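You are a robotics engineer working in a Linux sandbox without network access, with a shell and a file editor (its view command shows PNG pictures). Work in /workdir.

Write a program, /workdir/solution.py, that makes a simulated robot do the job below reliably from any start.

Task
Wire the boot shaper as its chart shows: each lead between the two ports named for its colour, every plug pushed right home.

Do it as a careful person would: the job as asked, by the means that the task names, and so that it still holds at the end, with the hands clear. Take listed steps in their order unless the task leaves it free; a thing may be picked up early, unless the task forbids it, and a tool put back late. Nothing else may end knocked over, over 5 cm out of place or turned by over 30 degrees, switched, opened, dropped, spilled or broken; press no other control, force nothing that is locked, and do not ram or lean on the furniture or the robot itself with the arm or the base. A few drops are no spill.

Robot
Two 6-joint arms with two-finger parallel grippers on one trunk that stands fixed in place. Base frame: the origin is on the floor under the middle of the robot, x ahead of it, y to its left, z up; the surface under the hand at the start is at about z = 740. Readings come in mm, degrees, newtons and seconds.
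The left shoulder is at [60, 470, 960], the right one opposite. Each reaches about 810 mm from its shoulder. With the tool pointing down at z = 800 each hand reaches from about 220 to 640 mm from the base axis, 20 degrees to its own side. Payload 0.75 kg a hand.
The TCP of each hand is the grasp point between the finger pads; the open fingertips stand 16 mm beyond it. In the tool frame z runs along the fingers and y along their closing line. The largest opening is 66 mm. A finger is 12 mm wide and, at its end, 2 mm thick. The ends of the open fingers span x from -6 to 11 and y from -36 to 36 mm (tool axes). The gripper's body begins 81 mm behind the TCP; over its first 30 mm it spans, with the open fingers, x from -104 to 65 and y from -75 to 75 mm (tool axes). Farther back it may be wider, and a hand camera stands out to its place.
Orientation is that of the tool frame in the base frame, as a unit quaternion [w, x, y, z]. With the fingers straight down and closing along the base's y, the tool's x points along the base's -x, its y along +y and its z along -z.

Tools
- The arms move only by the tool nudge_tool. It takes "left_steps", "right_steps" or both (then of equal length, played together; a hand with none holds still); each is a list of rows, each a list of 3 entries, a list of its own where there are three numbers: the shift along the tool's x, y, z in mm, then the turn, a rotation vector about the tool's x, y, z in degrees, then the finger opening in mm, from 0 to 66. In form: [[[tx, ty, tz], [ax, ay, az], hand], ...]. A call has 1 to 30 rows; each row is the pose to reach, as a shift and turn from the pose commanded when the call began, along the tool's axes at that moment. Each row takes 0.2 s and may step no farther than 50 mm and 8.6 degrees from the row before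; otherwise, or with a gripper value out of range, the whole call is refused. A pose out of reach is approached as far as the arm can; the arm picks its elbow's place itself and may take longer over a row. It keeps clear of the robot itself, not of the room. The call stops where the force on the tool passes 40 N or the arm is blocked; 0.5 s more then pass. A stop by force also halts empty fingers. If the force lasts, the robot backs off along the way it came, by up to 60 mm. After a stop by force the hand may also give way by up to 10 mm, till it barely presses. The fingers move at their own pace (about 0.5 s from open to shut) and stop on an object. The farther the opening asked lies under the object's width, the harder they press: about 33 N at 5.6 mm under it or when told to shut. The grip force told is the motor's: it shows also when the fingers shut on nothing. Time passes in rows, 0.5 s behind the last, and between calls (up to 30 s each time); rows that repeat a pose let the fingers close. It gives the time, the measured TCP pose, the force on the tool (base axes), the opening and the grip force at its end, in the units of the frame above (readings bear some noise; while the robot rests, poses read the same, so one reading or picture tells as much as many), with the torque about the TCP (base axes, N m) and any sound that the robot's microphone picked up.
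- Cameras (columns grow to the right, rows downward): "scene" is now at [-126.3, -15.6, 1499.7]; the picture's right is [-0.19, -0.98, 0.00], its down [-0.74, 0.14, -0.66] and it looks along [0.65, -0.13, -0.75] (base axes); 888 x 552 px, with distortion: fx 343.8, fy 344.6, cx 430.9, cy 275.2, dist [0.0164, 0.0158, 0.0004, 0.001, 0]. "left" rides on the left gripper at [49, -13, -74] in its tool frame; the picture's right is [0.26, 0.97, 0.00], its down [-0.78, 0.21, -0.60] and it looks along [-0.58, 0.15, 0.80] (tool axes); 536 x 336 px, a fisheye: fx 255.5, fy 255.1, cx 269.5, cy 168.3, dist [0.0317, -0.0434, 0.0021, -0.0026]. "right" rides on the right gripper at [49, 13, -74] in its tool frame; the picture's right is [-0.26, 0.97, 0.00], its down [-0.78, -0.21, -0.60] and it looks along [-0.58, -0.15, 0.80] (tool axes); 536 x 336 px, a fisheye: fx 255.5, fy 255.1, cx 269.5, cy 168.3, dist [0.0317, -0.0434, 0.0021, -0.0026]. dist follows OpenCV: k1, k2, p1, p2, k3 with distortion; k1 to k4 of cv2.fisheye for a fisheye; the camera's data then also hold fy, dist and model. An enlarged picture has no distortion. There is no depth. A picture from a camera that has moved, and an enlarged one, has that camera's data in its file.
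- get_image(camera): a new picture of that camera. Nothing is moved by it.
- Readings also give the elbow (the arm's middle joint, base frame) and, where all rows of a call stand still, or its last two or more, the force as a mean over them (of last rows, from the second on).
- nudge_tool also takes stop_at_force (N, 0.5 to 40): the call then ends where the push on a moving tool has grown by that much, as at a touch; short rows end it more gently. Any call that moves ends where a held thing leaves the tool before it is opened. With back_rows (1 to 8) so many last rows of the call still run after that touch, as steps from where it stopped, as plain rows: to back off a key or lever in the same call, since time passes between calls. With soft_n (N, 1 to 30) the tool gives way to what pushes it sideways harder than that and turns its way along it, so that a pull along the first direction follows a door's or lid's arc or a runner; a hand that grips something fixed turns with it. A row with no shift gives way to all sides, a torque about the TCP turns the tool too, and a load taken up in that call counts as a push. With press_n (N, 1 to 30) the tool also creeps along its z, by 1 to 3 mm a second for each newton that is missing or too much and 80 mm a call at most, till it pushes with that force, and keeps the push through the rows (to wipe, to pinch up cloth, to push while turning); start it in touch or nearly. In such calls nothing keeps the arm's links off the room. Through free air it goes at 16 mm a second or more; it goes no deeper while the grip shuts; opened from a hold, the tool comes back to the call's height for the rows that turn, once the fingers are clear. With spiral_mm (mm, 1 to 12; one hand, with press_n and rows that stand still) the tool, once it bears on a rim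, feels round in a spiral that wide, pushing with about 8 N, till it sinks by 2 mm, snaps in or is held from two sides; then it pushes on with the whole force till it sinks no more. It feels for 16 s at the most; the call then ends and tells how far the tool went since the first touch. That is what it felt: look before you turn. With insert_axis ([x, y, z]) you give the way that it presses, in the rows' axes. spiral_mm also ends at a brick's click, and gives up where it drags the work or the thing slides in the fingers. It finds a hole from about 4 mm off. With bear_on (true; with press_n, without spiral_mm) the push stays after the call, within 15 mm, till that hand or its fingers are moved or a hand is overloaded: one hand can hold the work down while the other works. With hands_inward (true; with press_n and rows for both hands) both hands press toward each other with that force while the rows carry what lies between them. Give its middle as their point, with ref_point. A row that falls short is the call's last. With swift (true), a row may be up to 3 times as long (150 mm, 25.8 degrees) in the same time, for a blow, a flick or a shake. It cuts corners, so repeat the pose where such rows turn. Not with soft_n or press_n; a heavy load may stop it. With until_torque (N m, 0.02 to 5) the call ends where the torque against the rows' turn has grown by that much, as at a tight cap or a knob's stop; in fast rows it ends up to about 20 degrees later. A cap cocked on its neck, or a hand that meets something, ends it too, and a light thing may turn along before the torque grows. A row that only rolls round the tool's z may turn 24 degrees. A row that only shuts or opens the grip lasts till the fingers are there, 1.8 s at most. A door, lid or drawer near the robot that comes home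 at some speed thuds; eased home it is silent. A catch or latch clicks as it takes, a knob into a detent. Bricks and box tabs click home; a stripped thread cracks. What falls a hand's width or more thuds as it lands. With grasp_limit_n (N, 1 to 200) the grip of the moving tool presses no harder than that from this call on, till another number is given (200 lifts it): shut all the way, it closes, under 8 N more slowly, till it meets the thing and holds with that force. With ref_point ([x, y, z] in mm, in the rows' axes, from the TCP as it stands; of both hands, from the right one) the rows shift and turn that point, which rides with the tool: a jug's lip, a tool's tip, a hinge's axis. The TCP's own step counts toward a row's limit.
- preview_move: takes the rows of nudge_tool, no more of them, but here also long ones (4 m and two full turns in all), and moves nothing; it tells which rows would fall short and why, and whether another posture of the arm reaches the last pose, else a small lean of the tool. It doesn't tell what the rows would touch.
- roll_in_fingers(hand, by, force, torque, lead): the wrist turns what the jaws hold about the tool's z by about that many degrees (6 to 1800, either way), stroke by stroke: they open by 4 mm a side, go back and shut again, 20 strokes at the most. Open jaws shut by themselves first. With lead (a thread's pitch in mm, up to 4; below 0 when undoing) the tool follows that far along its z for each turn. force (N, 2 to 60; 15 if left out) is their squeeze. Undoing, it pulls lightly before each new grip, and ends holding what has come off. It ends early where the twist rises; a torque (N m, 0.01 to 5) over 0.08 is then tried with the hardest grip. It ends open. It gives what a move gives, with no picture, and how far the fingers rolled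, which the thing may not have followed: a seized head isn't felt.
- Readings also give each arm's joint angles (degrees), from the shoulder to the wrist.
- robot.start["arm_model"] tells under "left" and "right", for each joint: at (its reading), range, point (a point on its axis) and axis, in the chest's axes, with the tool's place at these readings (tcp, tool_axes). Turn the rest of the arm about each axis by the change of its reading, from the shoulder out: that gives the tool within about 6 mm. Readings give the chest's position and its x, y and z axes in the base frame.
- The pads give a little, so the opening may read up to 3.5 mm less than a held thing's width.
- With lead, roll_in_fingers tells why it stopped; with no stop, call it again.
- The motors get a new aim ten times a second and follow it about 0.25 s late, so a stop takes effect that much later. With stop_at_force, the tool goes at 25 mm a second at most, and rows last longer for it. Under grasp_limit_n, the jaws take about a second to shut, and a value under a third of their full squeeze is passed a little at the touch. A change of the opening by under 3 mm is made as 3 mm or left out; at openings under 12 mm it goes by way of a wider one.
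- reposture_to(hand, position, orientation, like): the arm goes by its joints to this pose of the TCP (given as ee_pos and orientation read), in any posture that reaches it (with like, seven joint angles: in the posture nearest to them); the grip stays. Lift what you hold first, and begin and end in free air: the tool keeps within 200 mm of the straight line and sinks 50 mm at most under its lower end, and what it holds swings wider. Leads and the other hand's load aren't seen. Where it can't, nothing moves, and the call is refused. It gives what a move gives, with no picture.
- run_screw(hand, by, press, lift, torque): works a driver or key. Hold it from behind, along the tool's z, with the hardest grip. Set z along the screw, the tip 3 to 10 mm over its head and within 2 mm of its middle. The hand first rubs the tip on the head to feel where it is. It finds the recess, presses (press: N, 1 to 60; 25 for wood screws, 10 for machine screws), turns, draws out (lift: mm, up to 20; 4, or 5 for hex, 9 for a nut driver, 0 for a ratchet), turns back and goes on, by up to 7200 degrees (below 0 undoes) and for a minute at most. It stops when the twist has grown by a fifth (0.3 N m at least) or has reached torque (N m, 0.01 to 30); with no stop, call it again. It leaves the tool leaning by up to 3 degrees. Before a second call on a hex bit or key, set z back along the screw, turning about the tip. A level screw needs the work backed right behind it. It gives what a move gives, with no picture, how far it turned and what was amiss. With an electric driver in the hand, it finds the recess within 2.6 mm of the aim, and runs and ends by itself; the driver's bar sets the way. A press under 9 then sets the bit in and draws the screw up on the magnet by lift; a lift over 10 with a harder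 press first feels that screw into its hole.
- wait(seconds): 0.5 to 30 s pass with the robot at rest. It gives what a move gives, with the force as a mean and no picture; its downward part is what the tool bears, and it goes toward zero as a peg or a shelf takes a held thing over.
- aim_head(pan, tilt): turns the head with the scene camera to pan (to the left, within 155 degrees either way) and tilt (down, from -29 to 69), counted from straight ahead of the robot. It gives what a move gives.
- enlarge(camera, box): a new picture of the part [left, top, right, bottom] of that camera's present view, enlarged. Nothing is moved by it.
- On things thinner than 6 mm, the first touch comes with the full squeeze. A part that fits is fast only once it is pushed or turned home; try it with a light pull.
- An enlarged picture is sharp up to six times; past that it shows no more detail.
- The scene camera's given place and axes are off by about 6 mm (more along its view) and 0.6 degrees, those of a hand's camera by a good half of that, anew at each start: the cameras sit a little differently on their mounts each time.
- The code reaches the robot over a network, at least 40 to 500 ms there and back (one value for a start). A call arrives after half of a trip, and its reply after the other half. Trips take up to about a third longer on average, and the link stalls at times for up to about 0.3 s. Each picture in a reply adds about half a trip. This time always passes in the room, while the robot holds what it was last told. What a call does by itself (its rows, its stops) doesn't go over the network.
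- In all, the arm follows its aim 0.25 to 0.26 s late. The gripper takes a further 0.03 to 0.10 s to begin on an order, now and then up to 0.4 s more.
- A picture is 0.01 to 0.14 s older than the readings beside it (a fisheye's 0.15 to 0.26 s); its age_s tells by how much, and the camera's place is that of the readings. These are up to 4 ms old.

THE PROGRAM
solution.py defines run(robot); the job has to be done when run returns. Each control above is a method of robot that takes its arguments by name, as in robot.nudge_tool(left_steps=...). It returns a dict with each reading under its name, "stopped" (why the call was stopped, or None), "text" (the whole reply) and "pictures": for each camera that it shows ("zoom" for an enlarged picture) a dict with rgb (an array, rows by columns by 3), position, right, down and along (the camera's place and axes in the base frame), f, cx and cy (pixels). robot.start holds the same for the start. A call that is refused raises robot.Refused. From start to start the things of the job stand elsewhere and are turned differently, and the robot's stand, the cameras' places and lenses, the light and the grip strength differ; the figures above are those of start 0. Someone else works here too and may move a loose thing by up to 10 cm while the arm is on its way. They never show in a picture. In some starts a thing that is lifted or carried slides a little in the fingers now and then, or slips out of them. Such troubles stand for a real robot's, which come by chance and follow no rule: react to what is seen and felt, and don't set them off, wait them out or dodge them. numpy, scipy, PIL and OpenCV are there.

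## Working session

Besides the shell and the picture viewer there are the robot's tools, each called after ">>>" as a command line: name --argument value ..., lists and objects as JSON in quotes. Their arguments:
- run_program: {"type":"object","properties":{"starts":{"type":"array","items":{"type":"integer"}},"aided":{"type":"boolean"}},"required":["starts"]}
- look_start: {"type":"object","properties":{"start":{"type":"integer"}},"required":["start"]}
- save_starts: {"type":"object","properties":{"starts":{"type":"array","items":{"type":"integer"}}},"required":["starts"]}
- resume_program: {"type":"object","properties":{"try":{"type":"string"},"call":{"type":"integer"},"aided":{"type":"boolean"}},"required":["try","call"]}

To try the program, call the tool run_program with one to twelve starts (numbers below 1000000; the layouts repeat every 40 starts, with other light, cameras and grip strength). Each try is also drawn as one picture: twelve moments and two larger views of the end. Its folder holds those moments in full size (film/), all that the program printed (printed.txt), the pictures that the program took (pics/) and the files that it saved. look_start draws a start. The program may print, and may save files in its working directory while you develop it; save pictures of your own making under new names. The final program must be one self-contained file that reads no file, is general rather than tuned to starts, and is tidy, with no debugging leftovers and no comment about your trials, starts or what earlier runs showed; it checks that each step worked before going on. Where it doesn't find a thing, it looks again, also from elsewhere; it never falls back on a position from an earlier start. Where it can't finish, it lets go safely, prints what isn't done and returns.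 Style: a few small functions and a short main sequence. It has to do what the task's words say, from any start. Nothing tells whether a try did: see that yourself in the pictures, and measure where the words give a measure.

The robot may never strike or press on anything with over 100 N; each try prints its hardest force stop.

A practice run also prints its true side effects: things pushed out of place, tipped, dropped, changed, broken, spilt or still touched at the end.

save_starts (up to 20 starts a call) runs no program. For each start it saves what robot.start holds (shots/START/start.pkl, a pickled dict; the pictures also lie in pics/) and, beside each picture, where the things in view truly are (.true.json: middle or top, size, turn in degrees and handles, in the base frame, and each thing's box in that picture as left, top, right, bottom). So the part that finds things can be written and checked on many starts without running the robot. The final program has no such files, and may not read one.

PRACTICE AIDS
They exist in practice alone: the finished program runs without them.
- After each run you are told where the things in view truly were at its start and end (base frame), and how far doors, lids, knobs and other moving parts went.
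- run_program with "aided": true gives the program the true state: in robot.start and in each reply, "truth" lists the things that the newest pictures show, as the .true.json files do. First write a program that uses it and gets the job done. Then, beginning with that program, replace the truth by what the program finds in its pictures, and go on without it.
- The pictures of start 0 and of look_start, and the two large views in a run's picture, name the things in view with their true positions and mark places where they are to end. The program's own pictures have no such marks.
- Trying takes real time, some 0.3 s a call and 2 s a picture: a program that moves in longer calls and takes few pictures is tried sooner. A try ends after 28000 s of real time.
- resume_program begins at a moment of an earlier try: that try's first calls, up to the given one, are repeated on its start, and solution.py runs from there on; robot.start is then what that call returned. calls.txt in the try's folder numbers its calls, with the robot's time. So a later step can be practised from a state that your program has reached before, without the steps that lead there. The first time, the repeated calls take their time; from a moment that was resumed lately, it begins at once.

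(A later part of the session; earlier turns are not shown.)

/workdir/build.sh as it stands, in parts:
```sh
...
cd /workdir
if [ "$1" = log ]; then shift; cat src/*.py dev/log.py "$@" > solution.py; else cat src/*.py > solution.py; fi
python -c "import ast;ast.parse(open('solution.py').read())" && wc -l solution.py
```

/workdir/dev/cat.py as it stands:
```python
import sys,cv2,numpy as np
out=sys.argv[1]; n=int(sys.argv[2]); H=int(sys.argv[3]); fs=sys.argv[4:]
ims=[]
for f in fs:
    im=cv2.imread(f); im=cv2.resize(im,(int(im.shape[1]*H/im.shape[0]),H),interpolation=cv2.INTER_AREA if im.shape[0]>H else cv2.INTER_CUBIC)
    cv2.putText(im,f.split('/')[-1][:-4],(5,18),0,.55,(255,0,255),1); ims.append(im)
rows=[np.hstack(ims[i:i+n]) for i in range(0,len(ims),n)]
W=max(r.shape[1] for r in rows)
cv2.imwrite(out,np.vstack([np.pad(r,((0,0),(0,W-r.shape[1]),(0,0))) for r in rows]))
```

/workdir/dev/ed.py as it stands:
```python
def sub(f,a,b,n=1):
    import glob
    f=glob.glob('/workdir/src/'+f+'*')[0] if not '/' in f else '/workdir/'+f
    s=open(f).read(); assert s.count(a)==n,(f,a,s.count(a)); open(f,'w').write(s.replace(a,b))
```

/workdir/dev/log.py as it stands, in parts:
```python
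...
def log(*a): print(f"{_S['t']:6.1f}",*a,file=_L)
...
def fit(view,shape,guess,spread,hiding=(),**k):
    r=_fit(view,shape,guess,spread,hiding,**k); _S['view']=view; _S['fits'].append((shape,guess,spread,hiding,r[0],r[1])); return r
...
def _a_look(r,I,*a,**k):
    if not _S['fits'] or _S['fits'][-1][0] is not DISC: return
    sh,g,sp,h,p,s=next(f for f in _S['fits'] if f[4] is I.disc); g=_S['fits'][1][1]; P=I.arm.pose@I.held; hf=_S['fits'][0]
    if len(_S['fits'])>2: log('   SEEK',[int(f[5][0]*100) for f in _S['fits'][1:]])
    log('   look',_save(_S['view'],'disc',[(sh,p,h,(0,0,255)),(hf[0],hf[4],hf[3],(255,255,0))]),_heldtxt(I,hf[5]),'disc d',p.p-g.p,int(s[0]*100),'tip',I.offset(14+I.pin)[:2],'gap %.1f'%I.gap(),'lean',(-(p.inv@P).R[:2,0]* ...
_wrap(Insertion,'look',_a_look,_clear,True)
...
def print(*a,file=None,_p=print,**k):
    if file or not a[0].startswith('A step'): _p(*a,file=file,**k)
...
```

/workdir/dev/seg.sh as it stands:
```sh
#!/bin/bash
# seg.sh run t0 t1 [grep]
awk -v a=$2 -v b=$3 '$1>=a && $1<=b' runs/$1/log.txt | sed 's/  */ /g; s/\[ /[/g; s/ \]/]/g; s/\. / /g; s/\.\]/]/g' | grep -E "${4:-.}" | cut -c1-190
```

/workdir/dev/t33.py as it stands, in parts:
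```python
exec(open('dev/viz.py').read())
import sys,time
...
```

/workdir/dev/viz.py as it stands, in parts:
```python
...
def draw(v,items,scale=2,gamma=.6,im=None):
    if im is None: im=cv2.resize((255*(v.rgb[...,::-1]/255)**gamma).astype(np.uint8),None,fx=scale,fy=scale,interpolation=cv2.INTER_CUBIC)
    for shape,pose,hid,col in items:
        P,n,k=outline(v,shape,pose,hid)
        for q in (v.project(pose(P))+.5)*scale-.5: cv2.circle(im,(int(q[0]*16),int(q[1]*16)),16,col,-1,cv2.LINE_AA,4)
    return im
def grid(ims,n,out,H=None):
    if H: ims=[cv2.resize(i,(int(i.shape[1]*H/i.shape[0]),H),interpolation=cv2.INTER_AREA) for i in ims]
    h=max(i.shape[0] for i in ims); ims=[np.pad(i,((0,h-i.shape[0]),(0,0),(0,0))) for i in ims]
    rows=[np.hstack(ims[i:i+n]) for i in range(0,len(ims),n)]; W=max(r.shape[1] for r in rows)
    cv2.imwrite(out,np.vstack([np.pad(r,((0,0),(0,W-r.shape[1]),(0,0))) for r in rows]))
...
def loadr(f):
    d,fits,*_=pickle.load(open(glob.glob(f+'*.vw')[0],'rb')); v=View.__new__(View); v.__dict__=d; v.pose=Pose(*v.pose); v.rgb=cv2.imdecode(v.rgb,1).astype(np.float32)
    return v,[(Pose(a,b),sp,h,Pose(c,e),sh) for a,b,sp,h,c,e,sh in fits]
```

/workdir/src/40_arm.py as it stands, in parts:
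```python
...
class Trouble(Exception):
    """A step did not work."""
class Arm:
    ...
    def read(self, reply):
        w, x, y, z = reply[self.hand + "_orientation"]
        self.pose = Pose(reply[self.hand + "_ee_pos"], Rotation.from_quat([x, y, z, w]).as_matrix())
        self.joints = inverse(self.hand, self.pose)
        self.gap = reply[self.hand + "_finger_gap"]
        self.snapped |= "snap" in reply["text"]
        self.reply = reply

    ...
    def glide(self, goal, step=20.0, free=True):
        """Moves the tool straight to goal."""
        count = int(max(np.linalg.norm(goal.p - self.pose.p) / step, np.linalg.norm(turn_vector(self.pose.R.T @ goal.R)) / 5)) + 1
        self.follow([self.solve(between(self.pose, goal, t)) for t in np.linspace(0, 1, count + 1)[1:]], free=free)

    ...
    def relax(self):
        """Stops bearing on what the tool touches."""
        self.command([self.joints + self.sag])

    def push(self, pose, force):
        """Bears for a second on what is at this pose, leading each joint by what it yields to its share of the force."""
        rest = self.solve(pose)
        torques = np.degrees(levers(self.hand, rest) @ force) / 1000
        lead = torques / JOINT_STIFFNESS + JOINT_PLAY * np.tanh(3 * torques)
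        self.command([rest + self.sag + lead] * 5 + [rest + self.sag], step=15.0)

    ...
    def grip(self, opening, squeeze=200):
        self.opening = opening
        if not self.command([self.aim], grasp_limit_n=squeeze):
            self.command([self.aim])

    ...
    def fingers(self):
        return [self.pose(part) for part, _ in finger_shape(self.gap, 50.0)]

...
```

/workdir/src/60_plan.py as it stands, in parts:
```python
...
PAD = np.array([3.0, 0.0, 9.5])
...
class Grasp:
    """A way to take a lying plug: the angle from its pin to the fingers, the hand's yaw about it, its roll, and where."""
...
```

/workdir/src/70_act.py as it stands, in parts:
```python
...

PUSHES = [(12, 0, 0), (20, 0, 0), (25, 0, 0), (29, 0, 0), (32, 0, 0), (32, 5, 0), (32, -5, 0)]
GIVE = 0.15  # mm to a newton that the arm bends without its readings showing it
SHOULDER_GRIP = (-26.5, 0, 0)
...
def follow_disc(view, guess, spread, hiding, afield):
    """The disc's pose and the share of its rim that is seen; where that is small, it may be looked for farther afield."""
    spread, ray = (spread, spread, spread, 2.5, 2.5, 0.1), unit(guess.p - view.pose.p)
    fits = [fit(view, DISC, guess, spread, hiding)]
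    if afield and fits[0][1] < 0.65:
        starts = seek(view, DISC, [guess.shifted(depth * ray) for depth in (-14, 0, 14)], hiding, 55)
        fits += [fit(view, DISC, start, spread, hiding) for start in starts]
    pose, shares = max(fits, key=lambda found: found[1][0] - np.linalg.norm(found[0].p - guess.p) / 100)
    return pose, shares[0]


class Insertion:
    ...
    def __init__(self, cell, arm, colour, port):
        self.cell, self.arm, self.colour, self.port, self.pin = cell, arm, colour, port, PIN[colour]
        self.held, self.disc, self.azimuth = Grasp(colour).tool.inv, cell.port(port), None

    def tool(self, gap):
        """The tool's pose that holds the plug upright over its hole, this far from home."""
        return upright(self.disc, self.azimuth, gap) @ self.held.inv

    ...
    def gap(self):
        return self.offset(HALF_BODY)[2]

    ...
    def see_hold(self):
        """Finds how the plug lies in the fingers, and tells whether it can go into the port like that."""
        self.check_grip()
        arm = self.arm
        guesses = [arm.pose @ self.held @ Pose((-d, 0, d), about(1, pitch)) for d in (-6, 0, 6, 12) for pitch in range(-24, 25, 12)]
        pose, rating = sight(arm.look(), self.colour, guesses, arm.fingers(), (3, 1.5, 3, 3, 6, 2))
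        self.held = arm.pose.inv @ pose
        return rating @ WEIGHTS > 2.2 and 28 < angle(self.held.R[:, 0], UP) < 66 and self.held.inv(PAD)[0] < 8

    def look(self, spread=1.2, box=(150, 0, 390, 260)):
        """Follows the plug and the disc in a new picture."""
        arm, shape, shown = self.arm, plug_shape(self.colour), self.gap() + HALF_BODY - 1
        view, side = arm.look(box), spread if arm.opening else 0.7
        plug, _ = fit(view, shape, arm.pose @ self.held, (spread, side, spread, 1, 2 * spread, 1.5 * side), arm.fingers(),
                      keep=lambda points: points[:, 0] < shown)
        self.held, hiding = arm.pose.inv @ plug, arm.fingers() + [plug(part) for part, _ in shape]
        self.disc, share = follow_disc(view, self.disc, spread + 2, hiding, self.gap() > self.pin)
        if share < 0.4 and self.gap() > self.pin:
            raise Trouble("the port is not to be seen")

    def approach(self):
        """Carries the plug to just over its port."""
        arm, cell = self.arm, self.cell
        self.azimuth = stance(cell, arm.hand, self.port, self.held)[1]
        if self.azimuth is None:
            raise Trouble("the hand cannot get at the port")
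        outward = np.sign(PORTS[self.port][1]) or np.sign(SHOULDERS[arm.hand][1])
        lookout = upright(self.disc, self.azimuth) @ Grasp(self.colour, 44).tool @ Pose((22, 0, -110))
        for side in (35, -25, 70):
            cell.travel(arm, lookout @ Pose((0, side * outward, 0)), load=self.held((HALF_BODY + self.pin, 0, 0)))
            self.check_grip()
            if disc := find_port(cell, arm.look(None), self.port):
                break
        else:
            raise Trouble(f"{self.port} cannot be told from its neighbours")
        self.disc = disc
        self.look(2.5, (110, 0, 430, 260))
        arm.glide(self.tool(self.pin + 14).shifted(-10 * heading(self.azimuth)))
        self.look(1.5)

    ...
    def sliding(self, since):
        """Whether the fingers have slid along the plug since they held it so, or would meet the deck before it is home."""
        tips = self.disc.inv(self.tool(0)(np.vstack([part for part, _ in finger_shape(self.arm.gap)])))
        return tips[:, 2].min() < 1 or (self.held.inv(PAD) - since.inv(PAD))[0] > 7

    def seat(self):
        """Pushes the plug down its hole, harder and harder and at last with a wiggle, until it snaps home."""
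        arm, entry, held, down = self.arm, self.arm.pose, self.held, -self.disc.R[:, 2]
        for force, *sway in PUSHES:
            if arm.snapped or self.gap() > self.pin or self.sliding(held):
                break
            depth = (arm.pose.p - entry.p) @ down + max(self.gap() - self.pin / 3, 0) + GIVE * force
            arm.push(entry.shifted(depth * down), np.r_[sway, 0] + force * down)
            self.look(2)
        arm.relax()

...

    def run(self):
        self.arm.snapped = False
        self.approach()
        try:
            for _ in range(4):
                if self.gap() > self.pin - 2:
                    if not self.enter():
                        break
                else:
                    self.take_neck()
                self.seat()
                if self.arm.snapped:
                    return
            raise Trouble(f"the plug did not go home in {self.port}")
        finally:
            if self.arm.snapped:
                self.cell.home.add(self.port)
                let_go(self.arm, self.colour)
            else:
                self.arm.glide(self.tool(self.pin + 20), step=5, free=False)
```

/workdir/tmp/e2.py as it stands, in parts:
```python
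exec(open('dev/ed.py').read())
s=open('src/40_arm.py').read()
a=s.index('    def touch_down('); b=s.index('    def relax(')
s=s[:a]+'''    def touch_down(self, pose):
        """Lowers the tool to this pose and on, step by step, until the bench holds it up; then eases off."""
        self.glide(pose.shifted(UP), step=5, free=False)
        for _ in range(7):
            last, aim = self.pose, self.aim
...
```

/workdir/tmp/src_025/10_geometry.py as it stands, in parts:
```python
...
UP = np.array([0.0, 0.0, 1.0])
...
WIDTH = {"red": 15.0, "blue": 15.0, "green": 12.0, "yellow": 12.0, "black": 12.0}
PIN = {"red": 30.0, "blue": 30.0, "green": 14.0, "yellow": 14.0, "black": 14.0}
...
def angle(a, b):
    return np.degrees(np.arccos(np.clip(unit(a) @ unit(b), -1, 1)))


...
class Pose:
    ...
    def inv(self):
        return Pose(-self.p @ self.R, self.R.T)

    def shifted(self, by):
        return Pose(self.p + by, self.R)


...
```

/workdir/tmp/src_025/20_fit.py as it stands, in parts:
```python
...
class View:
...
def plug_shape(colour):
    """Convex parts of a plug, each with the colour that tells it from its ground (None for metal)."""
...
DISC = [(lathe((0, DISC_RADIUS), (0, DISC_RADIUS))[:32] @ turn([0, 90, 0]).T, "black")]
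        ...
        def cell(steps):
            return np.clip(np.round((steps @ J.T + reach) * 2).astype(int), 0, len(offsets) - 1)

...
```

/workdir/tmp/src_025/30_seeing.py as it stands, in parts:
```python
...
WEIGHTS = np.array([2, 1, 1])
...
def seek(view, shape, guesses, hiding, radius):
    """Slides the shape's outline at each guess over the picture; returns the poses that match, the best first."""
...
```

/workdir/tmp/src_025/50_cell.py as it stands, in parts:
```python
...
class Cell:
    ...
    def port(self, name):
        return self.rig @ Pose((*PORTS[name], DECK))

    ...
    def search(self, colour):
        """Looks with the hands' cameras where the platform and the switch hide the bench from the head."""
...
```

View /workdir/tmp/a.png

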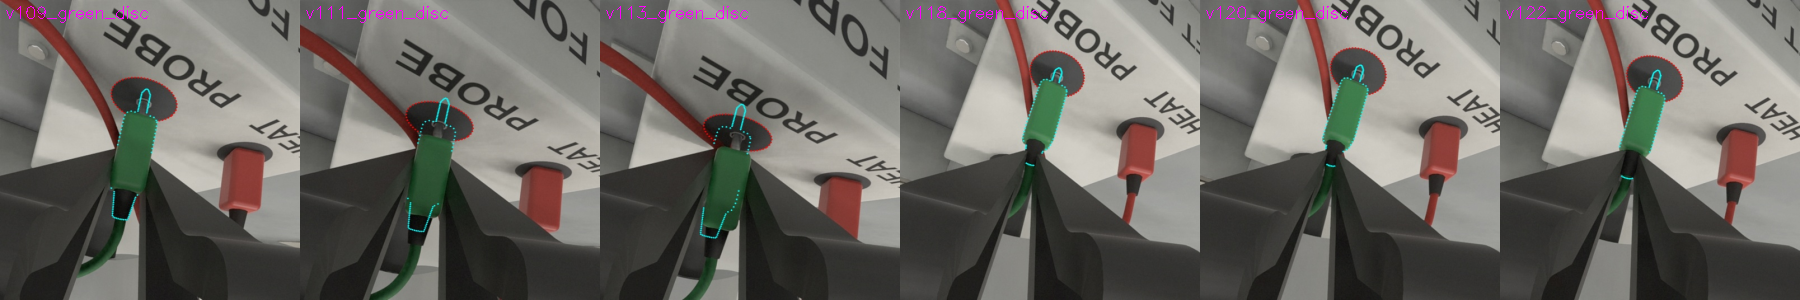

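```bash
cd /workdir && cat > dev/seat.py <<'EOF'
import sys,re
for d in sys.argv[1:]:
    cur=None; last=''
    for l in open(d+'/log.txt'):
        p=l.split()
        if len(p)<2: continue
        if p[1]=='SURVEY': col=p[3]
        if p[1]=='PLAN': hand=p[2][0]
        if p[1]=='look':
            m=re.search(r'tilt (\d+).*gap (\S+) lean \[ *(\S+) +(\S+)\] tz \[\((\d+), (\d+)',l)
            last=f"{m.group(5)[1:]}/{m.group(6)}({m.group(3)},{m.group(4)})" if m else '?'
            if m: tilt=m.group(1)
            if cur is not None and pushed: cur.append(last); pushed=False
        if p[1]=='push': pushed=True
        if p[1]=='ENTERED' and p[2]=='True': cur=(cur or [])+[f't{tilt} az{p[4]}',last]; pushed=False
        if p[1]=='NECK' and cur: cur.append('N')
        if p[1] in('INSERTED','RECOVER') and cur:
            print(d[-2:],p[0][:-2],col[:3],hand,'OK' if p[1]=='INSERTED' else 'NO',' '.join(cur[:9])); cur=None
EOF
python dev/seat.py runs/025_* | cut -c1-130
```

```text
t0 83 red l OK t51 az0 10/1(-2,0) 94/1(-3,0) 89/1(-2,0)
t0 170 red l OK t60 az0 09/1(-2,0) 89/1(-3,0)
t0 247 yel r OK t52 az-15 04/1(-3,0) 99/1(-3,0) 97/1(-4,0)
t0 334 yel r OK t54 az0 03/1(0,1) 97/2(-1,1)
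t0 423 gre r OK t56 az20 03/2(-1,0) 97/0(-2,-1)
t0 583 gre l OK t73 az0 03/2(3,1) 02/3(4,1) 97/1(2,1)
t0 746 blu r OK t46 az-10 06/2(-4,0) 01/1(-5,1) 95/1(-6,1) 91/1(-6,1) 89/1(-6,2)
t0 939 blu r OK t48 az0 10/0(-3,0) 92/0(-4,0) 89/0(-4,0)
t0 1041 bla l OK t50 az-90 03/2(-1,2) 97/1(-2,4)
t0 1131 bla l OK t50 az-30 04/2(-3,2) 02/1(-2,1) 97/3(-4,3)
12 87 red l OK t54 az30 10/0(-2,-1) 99/1(-3,-1) 92/1(-3,-2) 89/0(-3,-2)
12 236 red l OK t56 az0 10/0(-2,0) 96/1(-3,0) 89/1(-4,0)
12 372 yel r OK t56 az0 04/0(0,0) 01/0(1,0) 97/0(1,0)
12 459 yel r OK t64 az25 03/1(1,0) 97/1(0,-1)
12 552 bla l OK t49 az-85 03/2(0,2) 97/1(-1,5)
12 834 gre l OK t55 az0 03/2(0,1) 97/2(1,1)
12 1018 gre l OK t68 az20 04/5(1,1) 03/6(8,1) 03/6(9,1) 03/6(8,0) 03/6(7,0) 03/6(7,-1) 03/6(6,-1) 03/6(7,-1)
12 1091 blu r OK t52 az0 08/0(-2,0) 93/1(-3,0) 89/0(-3,0)
18 74 red l OK t60 az15 10/0(-2,-1) 00/1(-3,-1) 92/1(-3,-1) 89/1(-3,-1)
18 155 red l OK t57 az0 09/2(-3,1) 99/1(-3,0) 94/1(-3,0) 89/1(-3,0)
18 223 blu r OK t55 az0 09/0(-2,0) 96/1(-3,0) 89/1(-4,0)
18 297 blu r OK t63 az5 08/1(-1,0) 89/1(-3,0)
18 572 yel r OK t56 az15 03/1(0,1) 97/0(0,0)
18 896 gre l OK t62 az0 03/1(0,0) 01/1(0,1) 97/1(-1,1)
18 965 gre l OK t52 az0 03/2(-3,0) 01/2(-5,-1) 99/2(-8,-1) 97/1(-8,-2)
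18 1027 bla l OK t54 az-85 04/2(0,0) 97/2(-1,1)
18 1105 bla l OK t69 az-20 03/1(1,0) 01/1(0,0) 97/1(-2,1)
18 1291 yel r NO t69 az0 11/10(7,-2) 11/10(7,-1) 11/9(7,-1) 11/9(8,1) 11/9(7,1) 11/8(7,2) 11/7(7,2) 11/7(7,2)
22 67 red l OK t55 az0 08/1(-3,1) 95/1(-3,0) 89/1(-3,0)
22 257 red l OK t52 az-10 08/1(-3,1) 99/1(-4,0) 93/1(-4,1) 89/1(-5,1)
22 348 blu r OK t60 az-10 08/1(-3,0) 02/1(-4,0) 00/1(-4,1) 96/1(-4,1) 89/2(-3,3)
22 470 blu r OK t50 az0 08/1(-2,0) 96/1(-4,0) 89/1(-5,0)
22 531 gre r OK t53 az20 03/0(-3,-1) 97/1(-4,-1)
31 70 red l OK t55 az0 10/1(-3,-1) 00/1(-4,-1) 93/1(-5,-1) 89/1(-4,-1)
31 137 red l OK t47 az0 08/1(-2,0) 00/1(-4,0) 92/1(-5,0) 89/1(-5,0)
31 203 blu r OK t54 az-15 09/1(-3,1) 99/1(-3,1) 94/1(-3,2) 89/1(-3,1)
31 403 yel r OK t51 az-5 03/0(-2,0) 01/0(-4,0) 97/1(-5,0)
31 463 yel r OK t40 az0 04/1(-1,0) 01/1(-1,0) 97/1(-2,0)
31 517 bla l OK t55 az-90 03/1(-1,0) 97/1(-1,3)
36 66 red l OK t53 az20 09/1(-2,-1) 99/1(-3,-2) 89/1(-5,-3)
36 122 red l OK t52 az0 08/1(-1,-1) 91/1(-3,-1) 89/1(-4,-1)
36 180 blu r OK t61 az-5 09/1(-1,1) 92/1(-2,0) 89/1(-2,0)
36 238 blu r OK t53 az0 09/0(-2,0) 93/1(-4,0) 89/1(-4,0)
36 449 yel r OK t46 az0 04/1(0,0) 01/1(0,0) 97/1(1,0)
36 583 yel r OK t57 az5 04/0(0,0) 97/0(0,0)
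36 640 gre r OK t55 az35 04/0(0,0) 97/0(0,0)
36 714 gre l OK t65 az10 03/0(0,0) 97/0(-1,0)
36 788 bla l OK t59 az0 04/4(4,-1) 04/5(4,-3) 03/5(3,-2) 02/4(1,-3) 02/5(0,-4) 02/4(0,-4) 02/5(-1,-4) 97/2(-4,-4)
36 891 bla l OK t48 az-100 03/2(-1,4) 01/2(0,5) 97/2(0,7)
t5 132 red l OK t54 az25 10/1(-3,-1) 94/1(-4,-1) 89/1(-4,-1)
t5 208 red l OK t64 az0 09/0(-3,0) 99/1(-3,0) 89/1(-4,0)
t5 270 blu r OK t54 az0 10/0(-1,0) 94/1(-3,0) 89/1(-3,0)
t5 354 blu r OK t57 az15 08/1(-2,-1) 99/1(-2,0) 94/1(-3,-1) 89/1(-3,-1)
t5 488 yel r OK t54 az0 03/1(-1,-1) 97/1(0,-1)
t5 554 yel l OK t43 az-25 04/4(-1,0) 03/4(-1,0) 01/3(-1,0) 97/0(-2,0)
t5 688 gre l OK t56 az0 04/2(1,0) 99/2(3,0) 97/2(3,0)
t5 798 gre l NO t38 az20 04/5(-3,-1) 04/6(-4,-2) 04/5(-4,-2) 04/5(-4,-2) 04/5(-4,-3) N 04/7(-2,-3) 04/7(-1,-3)
t5 969 bla l OK t56 az-85 02/1(0,1) 97/0(-1,2)
t5 1049 bla l OK t69 az-15 02/3(0,0) 01/2(-1,0) 97/1(0,0)
t5 1125 gre l OK t71 az25 04/3(2,1) 02/3(2,1) 97/1(2,1)
t9 77 red l OK t56 az5 10/1(-2,0) 99/1(-3,0) 89/1(-3,0)
t9 165 red l OK t57 az0 08/1(-2,0) 93/1(-3,0) 89/1(-3,0)
t9 235 blu r OK t57 az0 09/0(-2,1) 91/1(-3,0) 89/0(-2,0)
t9 387 blu r OK t54 az-15 08/1(-3,0) 97/1(-3,0) 89/1(-4,0)
t9 472 yel r OK t53 az-5 03/0(-1,0) 01/1(-2,0) 97/1(-2,0)
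t9 532 yel r OK t53 az0 03/0(0,0) 97/0(1,0)
t9 597 gre r OK t61 az20 03/1(0,1) 98/1(-1,0)
t9 916 gre l NO t57 az5 99/59(-7,1) 99/59(-8,1) 99/59(-9,2) 99/59(-10,3) 99/59(-11,4) 99/59(-12,5) 99/59(-13,5) 99/59(-13,5)
t9 1118 bla l OK t69 az-90 03/1(0,2) 01/1(-1,2) 97/2(0,2)
```

```bash
cd /workdir && cat > tmp/e.py <<'EOF'
exec(open('dev/ed.py').read())
sub('70','''    if afield and fits[0][1] < 0.65:
        starts = seek(view, DISC, [guess.shifted(depth * ray) for depth in (-14, 0, 14)], hiding, 55)
        fits += [fit(view, DISC, start, spread, hiding) for start in starts]
    pose, shares = max(fits, key=lambda found: found[1][0] - np.linalg.norm(found[0].p - guess.p) / 100)
''','''    if afield and fits[0][1] < 0.9:
        starts = seek(view, DISC, [guess.shifted(depth * ray) for depth in range(-30, 31, 6)], hiding, 55)
        fits += [fit(view, DISC, start, spread, hiding) for start in starts[:3]]
    pose, shares = max(fits, key=lambda found: found[1][0] - np.linalg.norm(found[0].p - guess.p) / 200)
''')
EOF
python tmp/e.py; cat > dev/t35.py <<'EOF'
exec(open('dev/viz.py').read())
import re
ims=[]; 
for d in sorted(glob.glob('runs/025_*')):
    n=0
    for l in open(d+'/log.txt'):
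        m=re.search(r'look (v\d+).*disc d \[.*?\] (\d+) tip.*gap (\S+) lean',l)
        if not m or int(m.group(2))>=90: continue
        f=glob.glob(f'{d}/{m.group(1)}*.vw')[0]; col=f.split('_')[-2]
        if float(m.group(3))<PIN[col]: continue
        v,fits=loadr(f[:-3]); g,sp,h,r,sh=fits[-1]
        p,s=follow_disc(v,g,sp[0],h,True)
        ims.append((np.linalg.norm(p.p-r.p),s,sh[0],d[-2:]+m.group(1),v,r,p,h))
print(len(ims),' '.join(f"{n}:{o*100:.0f}>{s*100:.0f}/{dd:.0f}" for dd,s,o,n,*_ in ims))
ims.sort(key=lambda x:x[1])
out=[]
for dd,s,o,n,v,r,p,h in ims[:16]:
    im=draw(v,[(DISC,r,h,(0,0,255)),(DISC,p,h,(0,255,0))],1); im=im[:int(im.shape[0]*.55)]; cv2.putText(im,f'{n} {s:.2f}',(5,im.shape[0]-8),0,.7,(255,0,255),2); out.append(im)
grid(out,4,'tmp/a.png',230)
EOF
time python dev/t35.py
```

```text
49 t0v080:24>24/0 t0v102:0>0/0 12v102:55>55/0 12v103:31>31/0 18v055:72>100/56 18v056:75>75/0 18v062:73>100/57 18v063:76>76/0 18v069:73>100/56 18v070:75>75/0 18v088:73>100/56 18v089:78>78/0 18v095:74>100/56 18v096:79>79/0 18v102:76>76/0 18v103:74>85/23 18v164:71>100/16 18v165:71>100/16 18v166:70>100/17 18v167:67>100/18 18v168:70>100/20 22v043:88>88/0 22v044:80>80/0 22v045:79>79/0 22v046:82>82/0 22v047:82>82/0 31v058:85>85/0 31v059:85>85/0 31v060:86>86/0 36v053:74>74/0 36v054:82>82/0 36v060:74>74/0 36v061:75>75/0 t5v058:74>100/56 t5v059:75>75/0 t5v060:75>76/0 t5v061:73>74/0 t9v045:0>87/31 t9v051:82>82/0 t9v101:20>100/19 t9v107:75>100/25 t9v108:58>65/16 t9v109:57>63/1 t9v110:62>69/10 t9v111:65>100/47 t9v112:69>100/18 t9v181:39>87/38 t9v188:0>100/73 t9v194:36>60/47
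real	0m10.515s
user	0m10.343s
sys	0m0.332s
```

View /workdir/tmp/a.png

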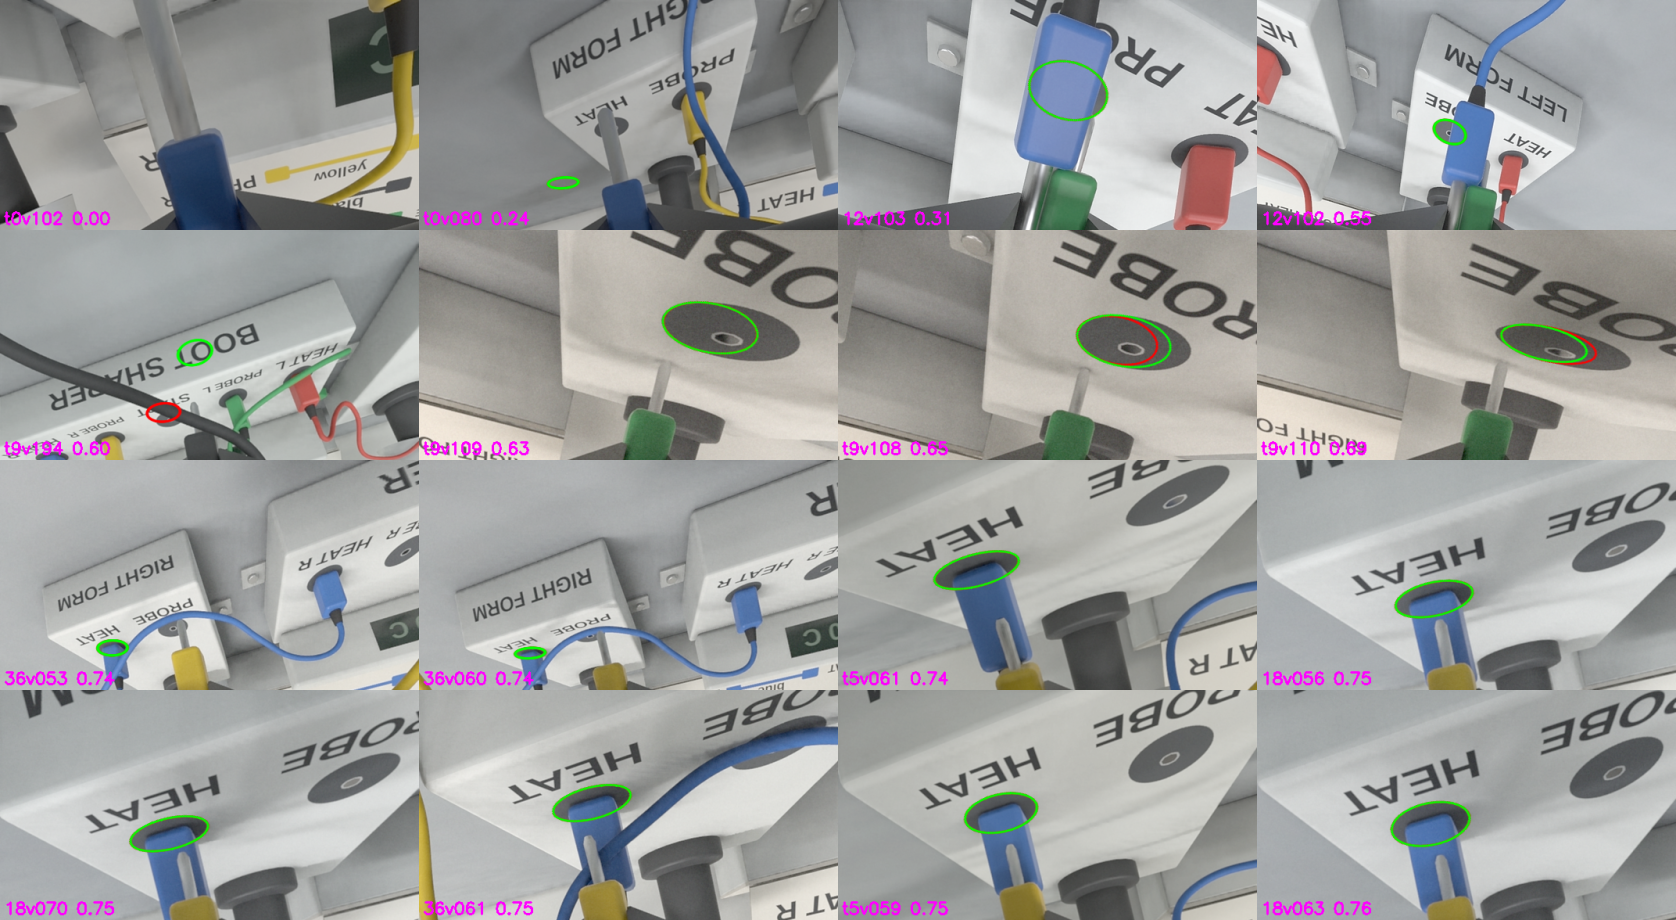

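```bash
cd /workdir && cat > tmp/e.py <<'EOF'
exec(open('dev/ed.py').read())
sub('70','''        starts = seek(view, DISC, [guess.shifted(depth * ray) for depth in range(-30, 31, 6)], hiding, 55)
''','''        radius = int(9 * view.f[0] / np.linalg.norm(guess.p - view.pose.p))
        starts = seek(view, DISC, [guess.shifted(depth * ray) for depth in range(-30, 31, 6)], hiding, radius)
''')
s=open('src/70_act.py').read()
a=s.index('    def look(self, spread=1.2'); b=s.index('    def approach(self)')
s=s[:a]+'''    def look(self, spread=1.2, box=(150, 0, 390, 260)):
        """Follows the disc and the plug, which has either stayed in the fingers or stayed in the hole, in a new picture."""
        arm, shape, free = self.arm, plug_shape(self.colour), self.gap() > self.pin
        view, side, plug = arm.look(box), spread if arm.opening else 0.7, arm.pose @ self.held
        self.disc, share = follow_disc(view, self.disc, spread + 2, arm.fingers() + [plug(part) for part, _ in shape], free)
        fits = [fit(view, shape, guess, (spread, side, spread, 1, 2 * spread, 1.5 * side), arm.fingers(),
                    keep=lambda points: self.disc.inv(guess(points))[:, 2] > 1)
                for guess in [plug] + ([] if free else [self.disc @ self.standing])]
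        plug, shares = max(fits, key=lambda found: found[1] @ WEIGHTS)
        self.held, self.standing = arm.pose.inv @ plug, self.disc.inv @ plug
        if shares[0] < 0.4 or share < 0.5 and free:
            raise Trouble("the plug or the port is not to be seen")

'''+s[b:]
a=s.index('    def seat(self)'); b=s.index('    def run(self)')
s=s[:a]+'''    def press(self, entry, force, sway=(0, 0)):
        """Pushes the plug down its hole from where the tool entered it. True once it has snapped home."""
        arm, down = self.arm, -self.disc.R[:, 2]
        depth = (arm.pose.p - entry.p) @ down + max(self.gap() - self.pin / 3, 0) + GIVE * force
        arm.push(entry.shifted(depth * down), np.r_[sway, 0] + force * down)
        if not arm.snapped:
            self.look(2)
        return arm.snapped

    def seat(self):
        """Sways the plug under a light push until it slides, then pushes harder and harder until it snaps home."""
        entry, held = self.arm.pose, self.held
        for sway in SWAYS:
            if self.press(entry, 15, sway) or self.sliding(held) or self.gap() < 0.3 * self.pin + 1:
                entry = self.arm.pose if any(sway) else entry
                break
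        for force in FORCES:
            if self.arm.snapped or self.sliding(held) or self.gap() > self.pin:
                break
            self.press(entry, force)
        self.arm.relax()

    def take_neck(self):
        """Leaves the plug standing in its hole and takes it by the neck, so that the fingers bear on its shoulders."""
        arm, R = self.arm, self.tool(0).R
        arm.grip(WIDTH[self.colour] + 12)
        for _ in range(4):
            arm.glide(Pose((self.disc @ self.standing)(SHOULDER_GRIP) - R @ PAD, R), step=5)
            self.held = arm.pose.inv @ self.disc @ self.standing
            self.look(2.5)
            if np.abs(self.held.inv(PAD) - SHOULDER_GRIP).max() < 1.8:
                break
        arm.grip(0)
        self.look(2.5)

'''+s[b:]
open('src/70_act.py','w').write(s)
sub('70','PUSHES = [(12, 0, 0), (20, 0, 0), (25, 0, 0), (29, 0, 0), (32, 0, 0), (32, 5, 0), (32, -5, 0)]','SWAYS = ((0, 0), (0, 0), (7, 0), (-7, 0), (0, 7), (0, -7))\nFORCES = (21, 25, 29, 32, 32)')
sub('70','self.held, self.disc, self.azimuth = Grasp(colour).tool.inv, cell.port(port), None','self.held, self.disc, self.standing, self.azimuth = Grasp(colour).tool.inv, cell.port(port), None, None')
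sub('70','''        return rating @ WEIGHTS > 2.2 and 28 < angle(self.held.R[:, 0], UP) < 66 and self.held.inv(PAD)[0] < 8''',
'''        along, _, above = self.held.inv(PAD)
        return rating @ WEIGHTS > 2.2 and 35 < angle(self.held.R[:, 0], UP) < 66 and along < 8 and -7 < above < 7.5''')
sub('dev/log.py','''    if not _S['fits'] or _S['fits'][-1][0] is not DISC: return
    sh,g,sp,h,p,s=next(f for f in _S['fits'] if f[4] is I.disc); g=_S['fits'][1][1]; P=I.arm.pose@I.held; hf=_S['fits'][0]
    if len(_S['fits'])>2: log('   SEEK',[int(f[5][0]*100) for f in _S['fits'][1:]])
''','''    D=[f for f in _S['fits'] if f[0] is DISC]; H=[f for f in _S['fits'] if f[0] is not DISC]
    if not H: return
    sh,g,sp,h,p,s=next(f for f in D if f[4] is I.disc); g=D[0][1]; P=I.arm.pose@I.held; hf=max(H,key=lambda f:f[5]@WEIGHTS)
    if len(D)>1: log('   SEEK',[int(f[5][0]*100) for f in D])
''')
EOF
python tmp/e.py; python - <<'EOF'
import re,glob,numpy as np
A=[]
for d in glob.glob('/workdir/runs/025_*'):
    for l in open(d+'/log.txt'):
        m=re.search(r'held v\d+ (\w+) pad \[ *(\S+) +(\S+) +(\S+) *\] tilt (\d+)',l)
        if m: A.append([float(x) for x in m.groups()[1:]]+[m.group(1)=='True'])
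A=np.array(A); A=A[A[:,4]>0]
print(len(A)); print(np.sort(A[:,2]).round(0).astype(int)); print(np.sort(A[:,0]).round(0).astype(int))
S=[]
for d in glob.glob('/workdir/runs/025_*'):
    cur=[]
    for l in open(d+'/log.txt'):
        m=re.search(r'look v\d+.*rot \[.*?\] \[ *(\d+)',l)
        if m: cur.append(int(m.group(1)))
        if 'INSERTED' in l: S.append(min(cur[:-1]))
        if 'PLAN' in l: cur=[]
print(sorted(S)[:20])
EOF
```

```text
87
[-7 -7 -7 -7 -5 -5 -4 -2 -2 -1 -1 -1 -1 -1 -1 -1  0  0  0  0  0  0  0  0
  0  0  1  1  1  1  1  1  1  1  1  1  1  1  1  2  2  2  2  2  2  2  2  2
  2  2  2  2  2  2  2  2  2  2  2  3  3  3  3  3  3  3  3  3  3  3  4  4
  4  4  4  4  4  4  5  5  6  7  8  8  9 10 11]
[-30 -22 -15 -12 -12 -10 -10  -9  -9  -9  -8  -8  -7  -7  -7  -6  -6  -6
  -6  -6  -5  -5  -5  -5  -5  -4  -4  -4  -4  -4  -4  -4  -4  -4  -3  -3
  -3  -3  -3  -3  -3  -3  -3  -3  -2  -2  -2  -2  -2  -2  -2  -2  -2  -2
  -2  -2  -2  -2  -2  -2  -2  -2  -2  -2  -2  -2  -2  -1  -1  -1  -1  -1
  -1  -1  -1  -1  -1   0   0   0   0   0   0   0   2   2   4]
[50, 71, 71, 73, 74, 75, 76, 79, 82, 84, 84, 84, 85, 86, 86, 87, 89, 90, 91, 91]
```

```bash
cd /workdir && dev/seg.sh 025_start31 205 1200 "SURVEY|PLAN|RECOV|TROUBLE.*no way|cable v|grip 0 200" | cut -c1-150 | head -44; python dev/cat.py tmp/a.png 2 420 $(grep -h "SURVEY.* blue" runs/025_start31/log.txt | awk '{print "runs/025_start31/"$3"*.jpg"}' | sed -n '2p;3p;5p;7p')
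```

```text
 211.9 SURVEY v039 blue (491,-105,748 y114 p0) | true [480, -90, 748]t81 [529, -340, 789]t1
 211.9 PLAN right CABLE (483,-220,748 y77 p0) t90/0 c0 -> (424,-289,748 y77 p0) 
 224.3 cable v040 None guess (483,-220,748 y77 p0)
 224.3 RECOVER Trouble('it is not where it was seen')
 235.0 SURVEY v041 blue (491,-105,748 y114 p0) | true [480, -90, 748]t81 [529, -340, 789]t1
 235.0 PLAN right CABLE (483,-220,748 y77 p0) t90/180 c0 -> (424,-289,748 y77 p0) 
 245.8 cable v042 None guess (483,-220,748 y77 p0)
 245.8 RECOVER Trouble('it is not where it was seen')
 254.6 SURVEY v043 blue (491,-105,748 y114 p0) | true [480, -90, 748]t81 [529, -340, 789]t1
 254.6 PLAN right CABLE (487,-209,748 y59 p0) t90/180 c13 -> (429,-279,748 y44 p-0) 
 267.3 cable v044 None guess (487,-209,748 y59 p0)
 267.3 RECOVER Trouble('it is not where it was seen')
 276.0 SURVEY v045 blue (491,-105,748 y114 p0) | true [480, -90, 748]t81 [529, -340, 789]t1
 276.0 PLAN right CABLE (481,-231,748 y85 p0) t90/180 c13 -> (421,-301,748 y100 p0) 
 289.0 cable v046 (469,-259,748 y117 p0) guess (481,-231,748 y85 p0)
 291.5 cable v047 None guess (469,-259,748 y117 p0)
 291.5 RECOVER Trouble('it is not where it was seen')
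 302.0 SURVEY v048 blue (491,-105,748 y114 p0) | true [480, -90, 748]t81 [529, -340, 789]t1
 302.0 PLAN right CABLE (487,-209,748 y59 p0) t90/0 c0 -> (429,-278,748 y59 p0) 
 316.5 cable v049 None guess (487,-209,748 y59 p0)
 316.5 RECOVER Trouble('it is not where it was seen')
 328.4 SURVEY v050 blue (491,-105,748 y114 p0) | true [480, -90, 748]t81 [529, -340, 789]t1
 328.4 PLAN right CABLE (481,-231,748 y85 p0) t90/0 c13 -> (421,-301,748 y100 p0) 
 341.8 cable v051 None guess (481,-231,748 y85 p0)
 341.8 RECOVER Trouble('it is not where it was seen')
 351.7 SURVEY v052 yellow (269,-147,746 y84 p0) (254,-425,746 y-90 p0) | true [268, -140, 746]t90 [253, -420, 746]t90
 351.7 PLAN right (269,-147,746 y84 p0) t55/0 c26 -> RIGHT FORM PROBE
 370.3 grip 0 200 -> 11.4 26.3 [264.7 -157.4 748.4]
 410.8 SURVEY v064 yellow (342,-390,746 y-156 p0) | true [529, -284, 797]t1 [340, -382, 750]t71
 410.8 PLAN right (342,-390,746 y-156 p0) t55/0 c26 -> PROBE R
 428.6 grip 0 200 -> 11.3 27.3 [350.8 -372.7 754.7]
 470.5 SURVEY v078 black (250,413,746 y102 p0) (334,147,746 y-72 p0) | true [245, 414, 746]t90 [331, 147, 746]t90
 470.5 PLAN left (250,413,746 y102 p0) t55/0 c26 -> START SWITCH OUT
 490.2 grip 0 200 -> 11.4 27.4 [248.3 397.4 753.2]
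 526.4 SURVEY v088 black (307,40,746 y102 p0) | true [344, -50, 797]t1 [306, 45, 746]t90
 526.4 PLAN right (307,40,746 y102 p0) t90/0 c0 -> (275,-264,746 y-124 p4) START
 549.6 grip 0 200 -> 11.4 27.1 [310.2 42 753.4]
 569.7 grip 0 200 -> 11.4 27.0 [283.6 -245.5 751.6]
 585.1 grip 0 200 -> 11.3 27.3 [282.3 -247 751]
 586.7 RECOVER Trouble('the plug lies askew in the fingers')
```

View /workdir/tmp/a.png

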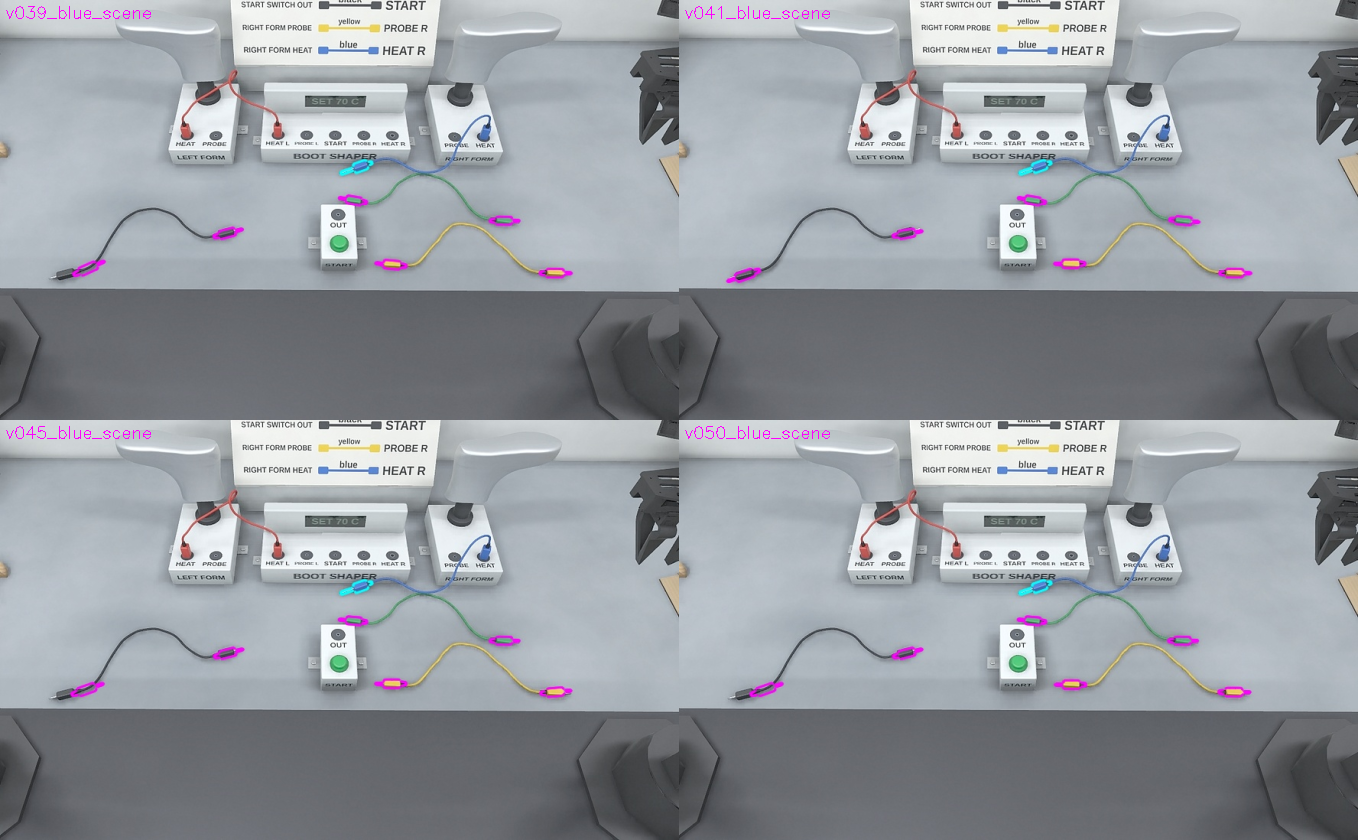

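```bash
cd /workdir && cat dev/t28.py | head -50; ls runs/025_start31/state* | head -30 | tr '\n' ' '
```

```text
# offline: play the planner on the layouts with a simple cable model
exec(open('dev/viz.py').read())
import sys,time
rigs=pickle.load(open('tmp/rigs2.pkl','rb')); rnd=np.random.default_rng(1)
class Rb: pass
yaw=lambda p:int(np.degrees(np.arctan2(p.R[1,0],p.R[0,0])))
f=lambda p:f"({p.p[0]:.0f},{p.p[1]:.0f},{yaw(p)})"
verbose='-v' in sys.argv; tot=[]
for s in [int(a) for a in sys.argv[1:] if a!='-v']:
    rb=Rb(); rb.start=pickle.load(open(f'shots/{s}/start.pkl','rb')); c=Cell(rb); c.rig=Pose(*rigs[s]); c.cables={k:np.zeros(c.bench(0).shape[:2],int) for k in CHART}
    T=json.load(open(glob.glob(f'shots/{s}/pics/*scene*.true.json')[0])); T=T if isinstance(T,list) else T.get('things',T)
    for col in CHART:
        P=[np.array(x['centre'],float) for x in T if x['name']==col+' plug']
        if len(P)==1: P.append(P[0]+(0,280*(1 if (P[0][1]-c.rig.p[1])*(1 if col in('red','black') else -1)<250 else -1)*(1 if col in('red','black') else -1),0))
        c.loose[col]=[Pose(a,axes((a-b)*(1,1,0),UP)@about(2,rnd.uniform(-15,15))) for a,b in (P,P[::-1])] if P else []
    line=f'{s} rig {c.rig.p[:2].astype(int)}'; t=time.time()
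    for col in ('red','blue','yellow','green','black'):
        out=''
        if not c.loose[col]: c.home|=set(CHART[col]); continue
        while c.open_ports(col) and c.tries[col]<8:
            m=Plan(c,col).plug_move(); c.tries[col]+=1
            if m is None:
                out+='X'; 
                if verbose: print('    stuck',col,[f(p) for p in c.loose[col]])
                p=c.loose[col][0]; q=min(Plan(c,col).free_points(70),key=lambda q:distance(q,p.p)); p.p=q; continue
            h,p,g,place,port,_=m; place=place and place@(Grasp(col) if port else g.squared).tool.inv; goal=port or place; mate=next((o for o in c.loose[col] if o is not p),None)
            if verbose: print('   ',col,h,f(p),f"t{g.tilt}/{g.turned} r{g.rear} c{g.cost:.0f} ->",place and f(place),port)
            pt=c.port(goal).p if isinstance(goal,str) else goal.p; c.loose[col]=[]
            if mate:
                e=trailing(c,mate,pt,TETHER if port else SPAN)[0]; e=Pose(e.p,axes((e.p-pt)*(1,1,0),UP)); e=e@Pose(R=about(2,rnd.uniform(-35,35)))
                while c.room(e.p)<8: e=e.shifted((np.sign(c.rig.p[0]-130-e.p[0])*5,2,0))
                c.loose[col]=[e]
            if isinstance(goal,str): c.home.add(goal); out+='P' if place else 'I'
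            else:
                tail=e.p if mate else c.anchor(col); c.loose[col].append(Pose(pt+np.r_[rnd.normal(size=2)*12,0],axes((pt-tail)*(1,1,0),UP)@about(2,rnd.uniform(-35,35)))); out+='r'
        line+=f' {col[:3]} {out}'; tot.append(out); c.home|=set(CHART[col]); c.loose[col]=[]
    print(line,'%.0fs'%(time.time()-t),flush=True)
print('pivots',sum(o.count('P') for o in tot),'reloc',sum(o.count('r') for o in tot),'stuck',sum(o.count('X') for o in tot),'unfinished',sum(o.count('I')+o.count('P')<2 for o in tot))
runs/025_start31/state_12.0.pkl runs/025_start31/state_144.6.pkl runs/025_start31/state_211.9.pkl runs/025_start31/state_235.0.pkl runs/025_start31/state_254.6.pkl runs/025_start31/state_276.0.pkl runs/025_start31/state_302.0.pkl runs/025_start31/state_328.4.pkl runs/025_start31/state_351.7.pkl runs/025_start31/state_410.8.pkl runs/025_start31/state_470.5.pkl runs/025_start31/state_526.4.pkl runs/025_start31/state_79.6.pkl 
```

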